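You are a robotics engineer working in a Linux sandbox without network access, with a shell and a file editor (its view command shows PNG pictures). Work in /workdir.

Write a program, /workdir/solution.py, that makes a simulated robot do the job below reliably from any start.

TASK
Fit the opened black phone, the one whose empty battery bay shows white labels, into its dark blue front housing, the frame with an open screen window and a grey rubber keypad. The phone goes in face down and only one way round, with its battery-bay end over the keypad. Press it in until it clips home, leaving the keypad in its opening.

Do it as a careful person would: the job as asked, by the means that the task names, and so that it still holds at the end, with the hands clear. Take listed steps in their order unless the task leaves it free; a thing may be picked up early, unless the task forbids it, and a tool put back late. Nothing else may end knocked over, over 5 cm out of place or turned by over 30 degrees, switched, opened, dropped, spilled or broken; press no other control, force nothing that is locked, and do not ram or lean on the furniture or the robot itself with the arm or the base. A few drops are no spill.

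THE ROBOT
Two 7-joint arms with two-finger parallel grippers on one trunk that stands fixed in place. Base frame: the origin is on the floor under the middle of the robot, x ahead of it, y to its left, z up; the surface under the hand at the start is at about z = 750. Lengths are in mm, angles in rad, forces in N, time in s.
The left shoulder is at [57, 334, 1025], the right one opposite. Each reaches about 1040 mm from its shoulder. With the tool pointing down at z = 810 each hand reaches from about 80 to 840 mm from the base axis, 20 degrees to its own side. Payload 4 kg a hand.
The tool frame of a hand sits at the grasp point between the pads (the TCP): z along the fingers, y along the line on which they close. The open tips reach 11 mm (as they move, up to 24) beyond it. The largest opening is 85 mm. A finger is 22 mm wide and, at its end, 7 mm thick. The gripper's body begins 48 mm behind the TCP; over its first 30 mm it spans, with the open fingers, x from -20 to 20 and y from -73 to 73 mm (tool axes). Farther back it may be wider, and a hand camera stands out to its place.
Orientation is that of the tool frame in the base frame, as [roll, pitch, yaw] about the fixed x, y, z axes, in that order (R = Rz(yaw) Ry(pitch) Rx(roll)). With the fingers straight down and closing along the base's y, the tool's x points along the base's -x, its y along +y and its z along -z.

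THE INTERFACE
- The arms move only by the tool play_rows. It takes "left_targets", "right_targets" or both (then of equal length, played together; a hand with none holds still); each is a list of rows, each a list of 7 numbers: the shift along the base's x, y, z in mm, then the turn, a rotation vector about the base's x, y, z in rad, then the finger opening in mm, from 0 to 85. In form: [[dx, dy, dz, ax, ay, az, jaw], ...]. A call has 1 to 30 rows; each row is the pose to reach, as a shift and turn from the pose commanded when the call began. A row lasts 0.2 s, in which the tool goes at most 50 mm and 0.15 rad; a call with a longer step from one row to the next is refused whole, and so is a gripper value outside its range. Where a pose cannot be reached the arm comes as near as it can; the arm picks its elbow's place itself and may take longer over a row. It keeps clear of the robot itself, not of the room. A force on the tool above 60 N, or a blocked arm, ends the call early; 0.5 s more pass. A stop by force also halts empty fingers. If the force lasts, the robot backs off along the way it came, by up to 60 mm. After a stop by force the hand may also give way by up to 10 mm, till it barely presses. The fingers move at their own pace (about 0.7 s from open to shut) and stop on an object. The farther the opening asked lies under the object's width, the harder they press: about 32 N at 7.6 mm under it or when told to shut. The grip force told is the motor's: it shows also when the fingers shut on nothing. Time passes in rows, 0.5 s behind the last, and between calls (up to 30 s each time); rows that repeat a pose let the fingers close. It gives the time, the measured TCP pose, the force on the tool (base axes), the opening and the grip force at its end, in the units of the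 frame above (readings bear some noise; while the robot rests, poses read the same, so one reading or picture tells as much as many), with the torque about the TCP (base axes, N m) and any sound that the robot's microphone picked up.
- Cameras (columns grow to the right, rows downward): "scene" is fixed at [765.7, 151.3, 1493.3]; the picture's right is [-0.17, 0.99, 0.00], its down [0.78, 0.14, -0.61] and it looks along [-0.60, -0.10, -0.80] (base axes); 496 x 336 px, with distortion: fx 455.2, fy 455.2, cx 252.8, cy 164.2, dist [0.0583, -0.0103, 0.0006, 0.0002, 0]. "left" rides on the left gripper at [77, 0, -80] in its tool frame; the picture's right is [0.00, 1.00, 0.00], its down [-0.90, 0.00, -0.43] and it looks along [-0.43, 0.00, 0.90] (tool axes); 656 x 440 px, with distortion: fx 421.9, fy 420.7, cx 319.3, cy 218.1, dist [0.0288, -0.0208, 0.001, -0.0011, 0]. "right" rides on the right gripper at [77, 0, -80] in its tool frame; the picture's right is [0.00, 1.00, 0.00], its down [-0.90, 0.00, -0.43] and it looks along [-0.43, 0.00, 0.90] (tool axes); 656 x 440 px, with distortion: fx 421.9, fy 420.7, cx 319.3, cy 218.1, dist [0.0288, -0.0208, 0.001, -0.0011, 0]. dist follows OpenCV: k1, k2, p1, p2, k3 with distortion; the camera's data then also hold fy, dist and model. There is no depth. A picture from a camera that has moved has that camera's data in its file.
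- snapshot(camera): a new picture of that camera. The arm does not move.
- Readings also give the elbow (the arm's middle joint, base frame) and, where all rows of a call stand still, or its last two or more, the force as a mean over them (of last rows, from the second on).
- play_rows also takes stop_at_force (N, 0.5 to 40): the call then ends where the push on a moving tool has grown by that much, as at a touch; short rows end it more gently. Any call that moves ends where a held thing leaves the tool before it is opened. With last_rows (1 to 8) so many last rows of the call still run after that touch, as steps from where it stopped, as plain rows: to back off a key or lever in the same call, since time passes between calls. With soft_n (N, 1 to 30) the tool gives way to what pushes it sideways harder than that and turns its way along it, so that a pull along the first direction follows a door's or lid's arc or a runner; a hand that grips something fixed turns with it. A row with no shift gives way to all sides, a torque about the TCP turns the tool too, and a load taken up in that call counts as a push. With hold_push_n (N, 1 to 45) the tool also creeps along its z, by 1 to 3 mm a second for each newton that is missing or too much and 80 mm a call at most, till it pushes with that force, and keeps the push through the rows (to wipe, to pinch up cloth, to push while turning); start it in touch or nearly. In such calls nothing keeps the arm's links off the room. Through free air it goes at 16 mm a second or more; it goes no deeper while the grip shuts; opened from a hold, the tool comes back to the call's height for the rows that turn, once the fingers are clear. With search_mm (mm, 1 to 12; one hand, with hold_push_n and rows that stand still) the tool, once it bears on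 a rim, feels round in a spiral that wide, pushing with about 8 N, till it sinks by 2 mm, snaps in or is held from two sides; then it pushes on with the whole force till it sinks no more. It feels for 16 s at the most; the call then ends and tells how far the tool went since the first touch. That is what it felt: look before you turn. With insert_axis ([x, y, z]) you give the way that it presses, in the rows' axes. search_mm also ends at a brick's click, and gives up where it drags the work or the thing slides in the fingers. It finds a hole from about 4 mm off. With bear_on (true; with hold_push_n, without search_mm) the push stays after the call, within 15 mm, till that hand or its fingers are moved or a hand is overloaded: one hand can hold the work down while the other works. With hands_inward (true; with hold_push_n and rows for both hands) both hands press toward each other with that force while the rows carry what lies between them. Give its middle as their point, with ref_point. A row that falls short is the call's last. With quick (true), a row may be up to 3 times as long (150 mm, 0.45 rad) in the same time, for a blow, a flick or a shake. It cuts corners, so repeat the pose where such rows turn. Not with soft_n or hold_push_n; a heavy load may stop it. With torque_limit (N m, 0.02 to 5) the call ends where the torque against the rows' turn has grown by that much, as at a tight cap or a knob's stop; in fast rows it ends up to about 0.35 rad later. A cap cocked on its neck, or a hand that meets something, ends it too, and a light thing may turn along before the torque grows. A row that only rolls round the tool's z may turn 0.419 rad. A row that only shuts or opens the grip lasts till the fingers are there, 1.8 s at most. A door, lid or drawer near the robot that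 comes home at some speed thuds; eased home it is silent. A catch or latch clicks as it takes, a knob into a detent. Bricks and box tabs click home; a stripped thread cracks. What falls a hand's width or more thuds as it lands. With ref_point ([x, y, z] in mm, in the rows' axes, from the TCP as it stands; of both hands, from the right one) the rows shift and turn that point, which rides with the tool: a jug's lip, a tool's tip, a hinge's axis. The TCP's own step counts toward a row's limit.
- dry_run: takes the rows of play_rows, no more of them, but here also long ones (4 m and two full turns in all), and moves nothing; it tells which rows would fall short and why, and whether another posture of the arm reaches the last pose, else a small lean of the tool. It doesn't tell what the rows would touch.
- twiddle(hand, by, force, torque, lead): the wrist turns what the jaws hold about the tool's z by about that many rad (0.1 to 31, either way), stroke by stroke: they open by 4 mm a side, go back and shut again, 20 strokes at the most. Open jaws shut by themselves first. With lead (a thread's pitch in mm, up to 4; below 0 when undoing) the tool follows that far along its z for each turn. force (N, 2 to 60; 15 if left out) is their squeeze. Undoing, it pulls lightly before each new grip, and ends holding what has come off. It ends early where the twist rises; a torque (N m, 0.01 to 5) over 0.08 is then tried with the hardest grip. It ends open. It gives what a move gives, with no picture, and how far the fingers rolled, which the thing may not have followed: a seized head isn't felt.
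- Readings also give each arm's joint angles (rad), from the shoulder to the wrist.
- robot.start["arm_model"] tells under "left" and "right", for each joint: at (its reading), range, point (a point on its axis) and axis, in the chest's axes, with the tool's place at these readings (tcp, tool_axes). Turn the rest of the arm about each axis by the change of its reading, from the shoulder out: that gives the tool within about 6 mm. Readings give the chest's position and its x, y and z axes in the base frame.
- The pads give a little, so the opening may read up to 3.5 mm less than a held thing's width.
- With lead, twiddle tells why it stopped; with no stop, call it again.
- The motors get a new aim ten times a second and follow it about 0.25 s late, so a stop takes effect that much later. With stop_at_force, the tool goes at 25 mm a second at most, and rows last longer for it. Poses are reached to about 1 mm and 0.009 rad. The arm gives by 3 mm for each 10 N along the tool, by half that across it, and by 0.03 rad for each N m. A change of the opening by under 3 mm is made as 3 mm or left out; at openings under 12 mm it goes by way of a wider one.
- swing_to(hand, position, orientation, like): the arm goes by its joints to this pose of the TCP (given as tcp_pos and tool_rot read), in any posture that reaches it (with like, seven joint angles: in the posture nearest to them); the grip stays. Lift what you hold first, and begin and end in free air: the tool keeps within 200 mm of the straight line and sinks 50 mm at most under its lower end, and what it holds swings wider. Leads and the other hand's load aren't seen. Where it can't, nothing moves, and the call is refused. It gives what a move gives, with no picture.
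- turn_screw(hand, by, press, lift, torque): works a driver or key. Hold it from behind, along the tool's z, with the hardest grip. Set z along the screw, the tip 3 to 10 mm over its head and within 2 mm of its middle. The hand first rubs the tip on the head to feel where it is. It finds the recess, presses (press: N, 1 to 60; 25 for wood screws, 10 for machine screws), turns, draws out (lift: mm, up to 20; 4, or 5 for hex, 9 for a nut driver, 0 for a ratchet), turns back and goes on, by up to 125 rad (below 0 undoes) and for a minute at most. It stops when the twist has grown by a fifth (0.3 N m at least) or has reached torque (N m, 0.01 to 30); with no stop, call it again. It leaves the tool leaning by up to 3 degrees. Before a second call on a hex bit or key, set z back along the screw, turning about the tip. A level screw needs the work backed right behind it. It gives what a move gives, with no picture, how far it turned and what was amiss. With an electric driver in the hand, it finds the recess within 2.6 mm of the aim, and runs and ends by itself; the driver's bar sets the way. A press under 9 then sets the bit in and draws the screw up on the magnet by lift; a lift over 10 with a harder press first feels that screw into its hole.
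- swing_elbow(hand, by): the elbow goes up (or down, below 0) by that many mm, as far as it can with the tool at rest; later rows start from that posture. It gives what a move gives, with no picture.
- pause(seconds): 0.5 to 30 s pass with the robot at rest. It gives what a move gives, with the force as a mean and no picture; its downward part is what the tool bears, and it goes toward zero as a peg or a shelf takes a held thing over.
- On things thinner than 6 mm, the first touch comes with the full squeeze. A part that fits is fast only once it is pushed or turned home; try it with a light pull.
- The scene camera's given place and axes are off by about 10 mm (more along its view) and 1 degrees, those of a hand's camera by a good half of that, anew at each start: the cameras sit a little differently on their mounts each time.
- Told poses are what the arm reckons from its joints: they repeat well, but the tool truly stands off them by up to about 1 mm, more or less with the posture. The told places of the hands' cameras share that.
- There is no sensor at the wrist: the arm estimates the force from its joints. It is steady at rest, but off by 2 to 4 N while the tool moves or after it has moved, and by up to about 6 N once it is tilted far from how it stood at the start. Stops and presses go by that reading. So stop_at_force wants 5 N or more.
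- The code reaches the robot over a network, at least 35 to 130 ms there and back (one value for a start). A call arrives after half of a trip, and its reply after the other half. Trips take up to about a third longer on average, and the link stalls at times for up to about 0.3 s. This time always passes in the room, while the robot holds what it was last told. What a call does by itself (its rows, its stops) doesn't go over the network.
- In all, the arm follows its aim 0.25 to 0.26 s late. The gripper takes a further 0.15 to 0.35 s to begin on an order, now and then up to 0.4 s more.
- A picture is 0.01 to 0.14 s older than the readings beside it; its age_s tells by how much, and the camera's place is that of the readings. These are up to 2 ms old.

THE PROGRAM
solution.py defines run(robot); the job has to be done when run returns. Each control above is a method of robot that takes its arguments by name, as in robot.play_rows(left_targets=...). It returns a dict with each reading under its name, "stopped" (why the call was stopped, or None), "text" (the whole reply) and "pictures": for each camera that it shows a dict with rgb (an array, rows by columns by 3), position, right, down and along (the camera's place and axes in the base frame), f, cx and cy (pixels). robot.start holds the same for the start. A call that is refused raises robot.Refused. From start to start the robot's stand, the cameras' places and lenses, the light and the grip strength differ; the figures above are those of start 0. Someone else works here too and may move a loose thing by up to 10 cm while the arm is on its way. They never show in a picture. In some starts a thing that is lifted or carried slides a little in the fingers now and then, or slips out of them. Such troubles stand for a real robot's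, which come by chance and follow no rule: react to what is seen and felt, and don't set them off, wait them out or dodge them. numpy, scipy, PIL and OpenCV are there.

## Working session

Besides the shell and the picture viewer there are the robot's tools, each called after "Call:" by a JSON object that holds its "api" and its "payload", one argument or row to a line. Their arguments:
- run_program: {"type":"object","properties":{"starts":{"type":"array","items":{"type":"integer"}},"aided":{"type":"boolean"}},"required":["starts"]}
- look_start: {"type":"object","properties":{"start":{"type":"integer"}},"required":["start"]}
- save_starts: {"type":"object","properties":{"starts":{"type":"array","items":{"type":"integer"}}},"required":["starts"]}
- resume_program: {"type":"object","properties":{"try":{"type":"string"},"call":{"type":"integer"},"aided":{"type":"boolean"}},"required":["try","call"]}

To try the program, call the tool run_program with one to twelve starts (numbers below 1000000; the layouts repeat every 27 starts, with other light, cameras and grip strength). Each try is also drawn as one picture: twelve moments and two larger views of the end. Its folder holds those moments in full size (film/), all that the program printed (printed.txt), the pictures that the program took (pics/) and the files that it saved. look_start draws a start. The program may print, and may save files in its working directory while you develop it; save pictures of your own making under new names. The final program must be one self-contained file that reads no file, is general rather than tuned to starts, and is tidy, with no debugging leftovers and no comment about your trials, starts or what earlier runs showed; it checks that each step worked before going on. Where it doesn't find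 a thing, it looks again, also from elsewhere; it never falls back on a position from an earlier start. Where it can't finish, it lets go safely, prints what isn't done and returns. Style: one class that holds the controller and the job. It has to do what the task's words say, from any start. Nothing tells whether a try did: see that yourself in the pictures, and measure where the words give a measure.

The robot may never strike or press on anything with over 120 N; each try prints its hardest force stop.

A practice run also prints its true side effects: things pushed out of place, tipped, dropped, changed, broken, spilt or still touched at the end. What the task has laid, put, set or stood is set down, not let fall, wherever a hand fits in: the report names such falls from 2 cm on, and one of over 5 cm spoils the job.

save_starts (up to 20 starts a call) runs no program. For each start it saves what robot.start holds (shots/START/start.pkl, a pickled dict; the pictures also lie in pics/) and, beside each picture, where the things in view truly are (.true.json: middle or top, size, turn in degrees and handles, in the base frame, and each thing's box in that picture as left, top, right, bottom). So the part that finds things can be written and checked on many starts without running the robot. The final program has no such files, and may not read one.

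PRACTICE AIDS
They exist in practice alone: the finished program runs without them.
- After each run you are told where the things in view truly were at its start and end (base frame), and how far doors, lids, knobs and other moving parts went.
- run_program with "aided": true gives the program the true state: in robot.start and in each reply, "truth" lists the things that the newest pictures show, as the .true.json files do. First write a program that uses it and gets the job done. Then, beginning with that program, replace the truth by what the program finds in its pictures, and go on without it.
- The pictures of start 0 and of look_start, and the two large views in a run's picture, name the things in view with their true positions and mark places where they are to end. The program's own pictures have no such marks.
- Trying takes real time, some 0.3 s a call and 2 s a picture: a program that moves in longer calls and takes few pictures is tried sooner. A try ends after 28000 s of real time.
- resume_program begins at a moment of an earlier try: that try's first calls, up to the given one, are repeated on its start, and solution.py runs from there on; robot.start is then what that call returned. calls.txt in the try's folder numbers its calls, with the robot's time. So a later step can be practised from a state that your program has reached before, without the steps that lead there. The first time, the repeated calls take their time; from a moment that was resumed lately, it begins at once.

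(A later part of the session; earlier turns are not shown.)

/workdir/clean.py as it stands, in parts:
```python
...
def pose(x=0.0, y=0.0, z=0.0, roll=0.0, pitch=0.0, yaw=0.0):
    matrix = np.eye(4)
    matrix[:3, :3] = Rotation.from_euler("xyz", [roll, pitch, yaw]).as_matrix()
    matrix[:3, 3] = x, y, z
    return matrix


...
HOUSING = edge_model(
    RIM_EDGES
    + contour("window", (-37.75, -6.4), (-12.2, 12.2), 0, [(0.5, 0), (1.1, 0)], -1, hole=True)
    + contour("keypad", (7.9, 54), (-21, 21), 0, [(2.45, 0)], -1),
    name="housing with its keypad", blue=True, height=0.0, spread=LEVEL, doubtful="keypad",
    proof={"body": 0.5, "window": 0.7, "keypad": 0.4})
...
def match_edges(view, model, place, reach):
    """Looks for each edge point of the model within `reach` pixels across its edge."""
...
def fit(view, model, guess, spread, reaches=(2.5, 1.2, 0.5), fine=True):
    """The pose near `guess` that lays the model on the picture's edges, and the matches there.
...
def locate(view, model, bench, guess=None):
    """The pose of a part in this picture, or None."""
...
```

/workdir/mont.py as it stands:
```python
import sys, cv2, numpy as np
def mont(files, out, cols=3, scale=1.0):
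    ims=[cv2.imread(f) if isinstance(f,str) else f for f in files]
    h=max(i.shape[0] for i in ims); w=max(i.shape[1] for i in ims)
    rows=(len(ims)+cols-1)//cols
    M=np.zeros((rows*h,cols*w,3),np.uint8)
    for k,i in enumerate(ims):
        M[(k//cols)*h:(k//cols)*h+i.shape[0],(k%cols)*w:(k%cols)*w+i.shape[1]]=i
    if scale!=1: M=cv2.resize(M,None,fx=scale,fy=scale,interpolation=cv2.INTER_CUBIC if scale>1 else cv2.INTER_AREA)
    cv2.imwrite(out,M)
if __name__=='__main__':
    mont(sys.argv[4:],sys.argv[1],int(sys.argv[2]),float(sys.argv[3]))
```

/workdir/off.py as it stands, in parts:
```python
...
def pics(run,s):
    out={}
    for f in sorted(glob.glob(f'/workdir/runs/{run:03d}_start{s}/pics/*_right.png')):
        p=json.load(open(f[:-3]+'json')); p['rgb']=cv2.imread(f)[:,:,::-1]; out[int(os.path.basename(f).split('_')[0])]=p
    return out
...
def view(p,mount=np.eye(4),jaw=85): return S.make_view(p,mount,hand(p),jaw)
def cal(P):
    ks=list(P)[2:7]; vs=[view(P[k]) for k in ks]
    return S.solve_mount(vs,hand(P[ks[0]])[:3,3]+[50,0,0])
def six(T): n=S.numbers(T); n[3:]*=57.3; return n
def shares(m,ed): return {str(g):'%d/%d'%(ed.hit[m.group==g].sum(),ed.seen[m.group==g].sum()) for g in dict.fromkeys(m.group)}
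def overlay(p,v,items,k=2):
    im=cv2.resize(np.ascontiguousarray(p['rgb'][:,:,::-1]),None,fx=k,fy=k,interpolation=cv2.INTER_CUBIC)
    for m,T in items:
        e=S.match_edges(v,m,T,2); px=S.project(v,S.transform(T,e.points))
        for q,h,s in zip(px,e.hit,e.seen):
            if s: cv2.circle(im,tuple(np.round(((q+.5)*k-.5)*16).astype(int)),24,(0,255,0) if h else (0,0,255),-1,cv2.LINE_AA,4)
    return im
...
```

Call:
{"api": "run_program", "payload": {
  "starts": [5,16,8,1]
}}

```text
start 5: the program ran to its end; ended at 225 s after 215 calls; force stops 0; side effects: none; picture: runs/012_start5/film.png
truly, at the start (base frame, mm): phone front housing middle [410.0, 90.0, 754.0], turned 90.0 degrees; hot air station plug middle [510.0, 300.0, 783.0], turned 90.0 degrees; hot air station middle [545.0, -316.0, 817.0], turned -90.0 degrees; hot air handpiece middle [584.0, -238.0, 795.0], turned -180.0 degrees; hot air heat knob middle [469.0, -302.0, 808.0], turned to -0.0 degrees (shut -120.0, open 120.0); red screwdriver middle [536.0, -88.0, 756.0], turned 98.0 degrees; yellow screwdriver middle [513.0, -78.0, 756.0], turned 87.0 degrees; hot air switch middle [474.0, -345.0, 807.0], turned to 12.0 degrees (shut 12.0, open -12.0); charging hub plug middle [510.0, 397.0, 783.0], turned 90.0 degrees; hot air cradle middle [593.0, -238.0, 780.0], turned 90.0 degrees; grey phone battery middle [545.0, 150.0, 753.0], turned 172.0 degrees; board brush middle [625.0, -70.0, 758.0], turned 94.0 degrees; rubber keypad middle [441.0, 90.0, 751.0], turned 90.0 degrees; opened keypad phone middle [410.0, -50.0, 756.0], turned 90.0 degrees; blue phone battery middle [605.0, 125.0, 753.0], turned -160.0 degrees; hot air station flex middle [513.0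, 68.0, 757.0]
truly, at the end (base frame, mm): phone front housing middle [410.0, 90.0, 754.0], turned 90.0 degrees; opened keypad phone middle [410.0, -50.0, 756.0], turned 90.0 degrees; yellow screwdriver middle [513.0, -78.0, 756.0], turned 87.0 degrees; red screwdriver middle [536.0, -88.0, 756.0], turned 98.0 degrees; rubber keypad middle [441.0, 90.0, 751.0], turned 90.0 degrees; hot air station flex middle [513.0, 68.0, 757.0]; parts tray middle [550.0, 45.0, 759.0], turned 92.0 degrees; board brush middle [625.0, -70.0, 758.0], turned 94.0 degrees; black phone charger middle [510.0, 494.0, 792.0], turned 90.0 degrees; charging hub plug middle [510.0, 397.0, 783.0], turned 90.0 degrees; grey phone battery middle [545.0, 150.0, 753.0], turned 172.0 degrees; hot air handpiece middle [584.0, -238.0, 795.0], turned -180.0 degrees; hot air cradle middle [593.0, -238.0, 780.0], turned 90.0 degrees; blue phone battery middle [605.0, 125.0, 753.0], turned -160.0 degrees; hot air station plug middle [510.0, 300.0, 783.0], turned 90.0 degrees; hot air station middle [545.0, -316.0, 817.0], turned -90.0 degrees
truly, parts that move: hot air heat knob turns from -120 (shut) to 120 (open) degrees: -0 at the start, -0 to -0 on the way, -0 at the end; hot air switch turns from 12 (shut) to -12 (open) degrees: 12 at the start, 12 to 12 on the way, 12 at the end
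36 finished False -0.2 -140.8 15.1 -1.2 -0.0 -0.2 
Trying again: the fingers met something beside the phone.
49 finished False -0.3 -140.8 15.3 -1.2 0.0 -0.2 
Trying again: the fingers met something beside the phone.
61 finished False -0.3 -140.9 15.2 -1.1 0.1 -0.2 
Trying again: the fingers met something beside the phone.
74 finished False -0.4 -140.9 15.0 -1.2 0.0 -0.2 
Trying again: the fingers met something beside the phone.
86 finished False -0.2 -140.8 15.3 -1.0 0.1 -0.2 
Trying again: the fingers met something beside the phone.
98 finished False -0.3 -140.8 15.4 -1.2 0.0 -0.2 
Trying again: the fingers met something beside the phone.
110 finished False -0.5 -140.9 15.1 -1.2 0.1 -0.2 
Trying again: the fingers met something beside the phone.
123 finished False -0.2 -140.9 15.3 -1.3 -0.0 -0.2 
Trying again: the fingers met something beside the phone.
136 finished False -0.3 -141.0 15.6 -1.3 0.2 -0.2 
Trying again: the fingers met something beside the phone.
149 finished False -0.2 -140.8 15.3 -1.4 0.2 -0.2 
Trying again: the fingers met something beside the phone.
162 finished False -0.2 -140.8 15.3 -1.3 0.1 -0.2 
Trying again: the fingers met something beside the phone.
175 finished False -0.4 -140.9 15.4 -1.2 0.2 -0.2 
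Trying again: the fingers met something beside the phone.
188 finished False -0.3 -140.7 15.3 -1.2 0.2 -0.2 
Trying again: the fingers met something beside the phone.
200 finished False -0.3 -140.9 15.4 -1.1 0.1 -0.2 
Trying again: the fingers met something beside the phone.
213 finished False -0.4 -141.0 15.2 -1.3 -0.0 -0.2 
Trying again: the fingers met something beside the phone.
Not done: the phone is not clipped into its housing.

start 16: the program ran to its end; ended at 78 s after 65 calls; force stops 0; side effects: none; picture: runs/012_start16/film.png
truly, at the start (base frame, mm): phone front housing middle [410.0, 90.0, 754.0], turned 90.0 degrees; hot air station plug middle [510.0, 300.0, 783.0], turned 90.0 degrees; grey phone battery middle [545.0, 150.0, 753.0], turned 172.0 degrees; hot air heat knob middle [469.0, -302.0, 808.0], turned to -0.0 degrees (shut -120.0, open 120.0); yellow screwdriver middle [513.0, -78.0, 756.0], turned 87.0 degrees; cream socket adaptor middle [739.0, 183.0, 841.0], turned 80.0 degrees; hot air station flex middle [513.0, 68.0, 757.0]; blue phone battery middle [605.0, 125.0, 753.0], turned -160.0 degrees; opened keypad phone middle [410.0, -50.0, 756.0], turned 90.0 degrees; rubber keypad middle [441.0, 90.0, 751.0], turned 90.0 degrees; red screwdriver middle [536.0, -88.0, 756.0], turned 98.0 degrees; hot air station middle [545.0, -316.0, 817.0], turned -90.0 degrees; charging hub plug middle [510.0, 397.0, 783.0], turned 90.0 degrees; hot air handpiece middle [584.0, -238.0, 795.0], turned -180.0 degrees; parts tray middle [550.0, 45.0, 759.0], turned 92.0 degrees; hot air switch middle [474.0, -345.0, 807.0], turned to 12.0 degrees (shut 12.0, open -12.0)
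truly, at the end (base frame, mm): phone front housing middle [410.0, 90.0, 754.0], turned 90.0 degrees; opened keypad phone middle [410.0, 90.0, 759.0], turned 90.0 degrees; rubber keypad middle [441.0, 90.0, 751.0], turned 90.0 degrees; hot air station flex middle [513.0, 68.0, 757.0]; parts tray middle [550.0, 45.0, 759.0], turned 92.0 degrees; grey phone battery middle [545.0, 150.0, 753.0], turned 172.0 degrees; blue phone battery middle [605.0, 125.0, 753.0], turned -160.0 degrees; hot air station plug middle [510.0, 300.0, 783.0], turned 90.0 degrees; yellow screwdriver middle [513.0, -78.0, 756.0], turned 87.0 degrees; charging hub plug middle [510.0, 397.0, 783.0], turned 90.0 degrees; red screwdriver middle [536.0, -88.0, 756.0], turned 98.0 degrees; board brush middle [625.0, -70.0, 758.0], turned 94.0 degrees; green flux lid middle [698.0, 28.0, 771.0], turned -100.0 degrees; flux jar middle [698.0, 28.0, 762.0], turned -100.0 degrees; cream socket adaptor middle [739.0, 183.0, 841.0], turned 80.0 degrees; board shield middle [695.0, -80.0, 752.0], turned 93.0 degrees
truly, parts that move: hot air heat knob turns from -120 (shut) to 120 (open) degrees: -0 at the start, -0 to -0 on the way, -0 at the end; hot air switch turns from 12 (shut) to -12 (open) degrees: 12 at the start, 12 to 12 on the way, 12 at the end
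31 finished False -0.3 -139.9 10.8 -1.1 0.1 -0.0 
40 gauge_grip None bench 748.01 top 11.02 rise 18.78 tcp 777.81 
60 insert True -1.5 2.1 13.2 -0.2 -0.2 -0.3 snap=False
64 press None  snap=True
67 pull_test True G -0.3 -0.4 -19.7 0.7 -0.0 -0.0 
76 finished True -0.2 0.1 14.0 -0.2 0.3 0.1 
The phone is clipped into its housing.

start 8: the program ran to its end; ended at 120 s after 113 calls; force stops 0; side effects: none; picture: runs/012_start8/film.png
truly, at the start (base frame, mm): phone front housing middle [410.0, 90.0, 754.0], turned 90.0 degrees; hot air station middle [545.0, -316.0, 817.0], turned -90.0 degrees; hot air heat knob middle [469.0, -302.0, 808.0], turned to -0.0 degrees (shut -120.0, open 120.0); hot air handpiece middle [584.0, -238.0, 795.0], turned -180.0 degrees; hot air switch middle [474.0, -345.0, 807.0], turned to 12.0 degrees (shut 12.0, open -12.0); red screwdriver middle [536.0, -88.0, 756.0], turned 98.0 degrees; hot air cradle middle [593.0, -238.0, 780.0], turned 90.0 degrees; yellow screwdriver middle [513.0, -78.0, 756.0], turned 87.0 degrees; hot air station plug middle [510.0, 300.0, 783.0], turned 90.0 degrees; grey phone battery middle [545.0, 150.0, 753.0], turned 172.0 degrees; hot air station flex middle [513.0, 68.0, 757.0]; board brush middle [625.0, -70.0, 758.0], turned 94.0 degrees; blue phone battery middle [605.0, 125.0, 753.0], turned -160.0 degrees; rubber keypad middle [441.0, 90.0, 751.0], turned 90.0 degrees; opened keypad phone middle [410.0, -50.0, 756.0], turned 90.0 degrees; cream socket adaptor middle [739.0, 183.0, 841.0], turned 80.0 degrees
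truly, at the end (base frame, mm): phone front housing middle [410.0, 91.0, 754.0], turned 90.0 degrees; opened keypad phone middle [410.0, 91.0, 759.0], turned 90.0 degrees; rubber keypad middle [441.0, 90.0, 751.0], turned 90.0 degrees; hot air station flex middle [513.0, 68.0, 757.0]; parts tray middle [550.0, 45.0, 759.0], turned 92.0 degrees; grey phone battery middle [545.0, 150.0, 753.0], turned 172.0 degrees; blue phone battery middle [605.0, 125.0, 753.0], turned -160.0 degrees; hot air station plug middle [510.0, 300.0, 783.0], turned 90.0 degrees; yellow screwdriver middle [513.0, -78.0, 756.0], turned 87.0 degrees; charging hub plug middle [510.0, 397.0, 783.0], turned 90.0 degrees; red screwdriver middle [536.0, -88.0, 756.0], turned 98.0 degrees; board brush middle [625.0, -70.0, 758.0], turned 94.0 degrees; cream socket adaptor middle [739.0, 183.0, 841.0], turned 80.0 degrees; board shield middle [695.0, -80.0, 752.0], turned 93.0 degrees; steel power unit middle [730.0, 262.0, 786.0], turned 107.0 degrees; cracked phone shell middle [702.0, -115.0, 753.0], turned 91.0 degrees
truly, parts that move: hot air heat knob turns from -120 (shut) to 120 (open) degrees: -0 at the start, -0 to -0 on the way, -0 at the end; hot air switch turns from 12 (shut) to -12 (open) degrees: 12 at the start, 12 to 12 on the way, 12 at the end
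31 finished False -0.2 -139.7 10.9 -1.1 0.0 -0.0 
39 gauge_grip None bench 748.66 top 10.91 rise 18.43 tcp 778.00 
Trying again: the phone slipped out of the fingers.
54 finished False 1.0 -77.8 10.9 -1.1 -0.1 1.3 
Trying again: the phone slipped out of the fingers.
66 finished False 1.5 -79.4 10.9 -1.3 0.0 -1.3 
Trying again: the phone slipped out of the fingers.
86 finished False 1.4 -1.1 17.4 -7.4 -2.9 -0.4 
104 insert True -1.3 1.6 13.9 0.1 -0.1 0.5 snap=False
107 press None  snap=True
110 pull_test True G -0.1 -0.1 -18.1 0.6 0.2 -0.1 
118 finished True -0.4 0.8 13.9 -0.1 -0.1 -0.2 
The phone is clipped into its housing.

start 1: the program ran to its end; ended at 73 s after 64 calls; force stops 0; side effects: none; picture: runs/012_start1/film.png
truly, at the start (base frame, mm): phone front housing middle [410.0, 40.0, 754.0], turned 90.0 degrees; hot air station plug middle [510.0, 250.0, 783.0], turned 90.0 degrees; grey phone battery middle [545.0, 100.0, 753.0], turned 172.0 degrees; hot air heat knob middle [469.0, -352.0, 808.0], turned to -0.0 degrees (shut -120.0, open 120.0); hot air station middle [545.0, -366.0, 817.0], turned -90.0 degrees; blue phone battery middle [605.0, 75.0, 753.0], turned -160.0 degrees; hot air station flex middle [513.0, 18.0, 757.0]; hot air switch middle [474.0, -395.0, 807.0], turned to 12.0 degrees (shut 12.0, open -12.0); hot air handpiece middle [584.0, -288.0, 795.0], turned -180.0 degrees; cream socket adaptor middle [739.0, 133.0, 841.0], turned 80.0 degrees; rubber keypad middle [441.0, 40.0, 751.0], turned 90.0 degrees; parts tray middle [550.0, -5.0, 759.0], turned 92.0 degrees; charging hub plug middle [510.0, 347.0, 783.0], turned 90.0 degrees; yellow screwdriver middle [513.0, -128.0, 756.0], turned 87.0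 degrees; red screwdriver middle [536.0, -138.0, 756.0], turned 98.0 degrees; steel power unit middle [730.0, 211.0, 786.0], turned 107.0 degrees
truly, at the end (base frame, mm): phone front housing middle [410.0, 40.0, 754.0], turned 90.0 degrees; opened keypad phone middle [411.0, 40.0, 759.0], turned 90.0 degrees; rubber keypad middle [442.0, 40.0, 751.0], turned 90.0 degrees; hot air station flex middle [513.0, 18.0, 757.0]; parts tray middle [550.0, -5.0, 759.0], turned 92.0 degrees; grey phone battery middle [545.0, 100.0, 753.0], turned 172.0 degrees; blue phone battery middle [605.0, 75.0, 753.0], turned -160.0 degrees; hot air station plug middle [510.0, 250.0, 783.0], turned 90.0 degrees; yellow screwdriver middle [513.0, -128.0, 756.0], turned 87.0 degrees; red screwdriver middle [536.0, -138.0, 756.0], turned 98.0 degrees; charging hub plug middle [510.0, 347.0, 783.0], turned 90.0 degrees; board brush middle [625.0, -120.0, 758.0], turned 94.0 degrees; flux jar middle [698.0, -22.0, 762.0], turned -100.0 degrees; cream socket adaptor middle [739.0, 133.0, 841.0], turned 80.0 degrees; board shield middle [695.0, -130.0, 752.0], turned 93.0 degrees; steel power unit middle [730.0, 211.0, 786.0], turned 107.0 degrees
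truly, parts that move: hot air heat knob turns from -120 (shut) to 120 (open) degrees: -0 at the start, -0 to -0 on the way, -0 at the end; hot air switch turns from 12 (shut) to -12 (open) degrees: 12 at the start, 12 to 12 on the way, 12 at the end
31 finished False -0.3 -139.7 11.0 -1.3 0.1 -0.0 
39 gauge_grip None bench 749.03 top 11.02 rise 18.07 tcp 778.11 
57 insert True -1.2 2.0 13.4 0.1 -0.1 0.2 snap=False
61 press None  snap=True
64 pull_test True G 0.5 0.6 -17.5 0.5 0.0 0.4 
72 finished True -0.1 -0.0 14.0 -0.2 0.2 -0.0 
The phone is clipped into its housing.
```

```bash
cd /workdir; python - <<'E'
from off import *
P=pics(12,5); mount,z=cal(P); ks=list(P); print(z,six(mount))
v0=view(P[ks[1]]); g=S.locate(v0,S.HOUSING,750); print('survey',six(g))
k=ks[7]; v=view(P[k],mount); ims=[]
for r in [(5,),(5,4),(5,4,2.5),(5,4,2.5,1.5)]:
    p,e=S.fit(v,S.HOUSING,g,S.HOUSING.spread,r,fine=False); print(r,six(p),shares(S.HOUSING,e))
h=S.locate(v,S.HOUSING,z,g); print(six(h),shares(S.HOUSING,S.match_edges(v,S.HOUSING,h,2))); ims.append(overlay(P[k],v,[(S.HOUSING,h)])[:,350:1050])
h=S.locate(v,S.HOUSING,z); print(six(h),shares(S.HOUSING,S.match_edges(v,S.HOUSING,h,2))); ims.append(overlay(P[k],v,[(S.HOUSING,h)])[:,350:1050])
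h,e=S.fit(v,S.HOUSING,S.pose(410.4,90.4,z),S.LEVEL); print(six(h),shares(S.HOUSING,e)); ims.append(overlay(P[k],v,[(S.HOUSING,h)])[:,350:1050])
mont(ims,'tmp/a.png',3,.9)
E
```

```text
748.5634775551545 [ 6.34  1.03 -6.93 -0.04 -0.52  0.17]
survey [411.01  87.27 742.66  -0.     0.08   0.17]
(5,) [412.46  90.29 744.25   0.33  -0.07   0.12] {'body': '41/117', 'window': '13/46', 'keypad': '58/74'}
(5, 4) [412.28  90.52 744.81   0.19   0.34  -0.32] {'body': '37/117', 'window': '13/46', 'keypad': '54/74'}
(5, 4, 2.5) [412.39  90.52 744.71   0.14   0.28  -0.29] {'body': '36/117', 'window': '13/46', 'keypad': '59/74'}
(5, 4, 2.5, 1.5) [412.63  90.64 744.35   0.04   0.14  -0.29] {'body': '36/117', 'window': '13/46', 'keypad': '69/74'}Traceback (most recent call last):
  File "<stdin>", line 7, in <module>
  File "/workdir/off.py", line 18, in six
    def six(T): n=S.numbers(T); n[3:]*=57.3; return n
                  ~~~~~~~~~^^^
  File "/workdir/solution.py", line 55, in numbers
    return np.r_[matrix[:3, 3], Rotation.from_matrix(matrix[:3, :3]).as_euler("xyz")]
                 ~~~~~~^^^^^^^
TypeError: 'NoneType' object is not subscriptable
```

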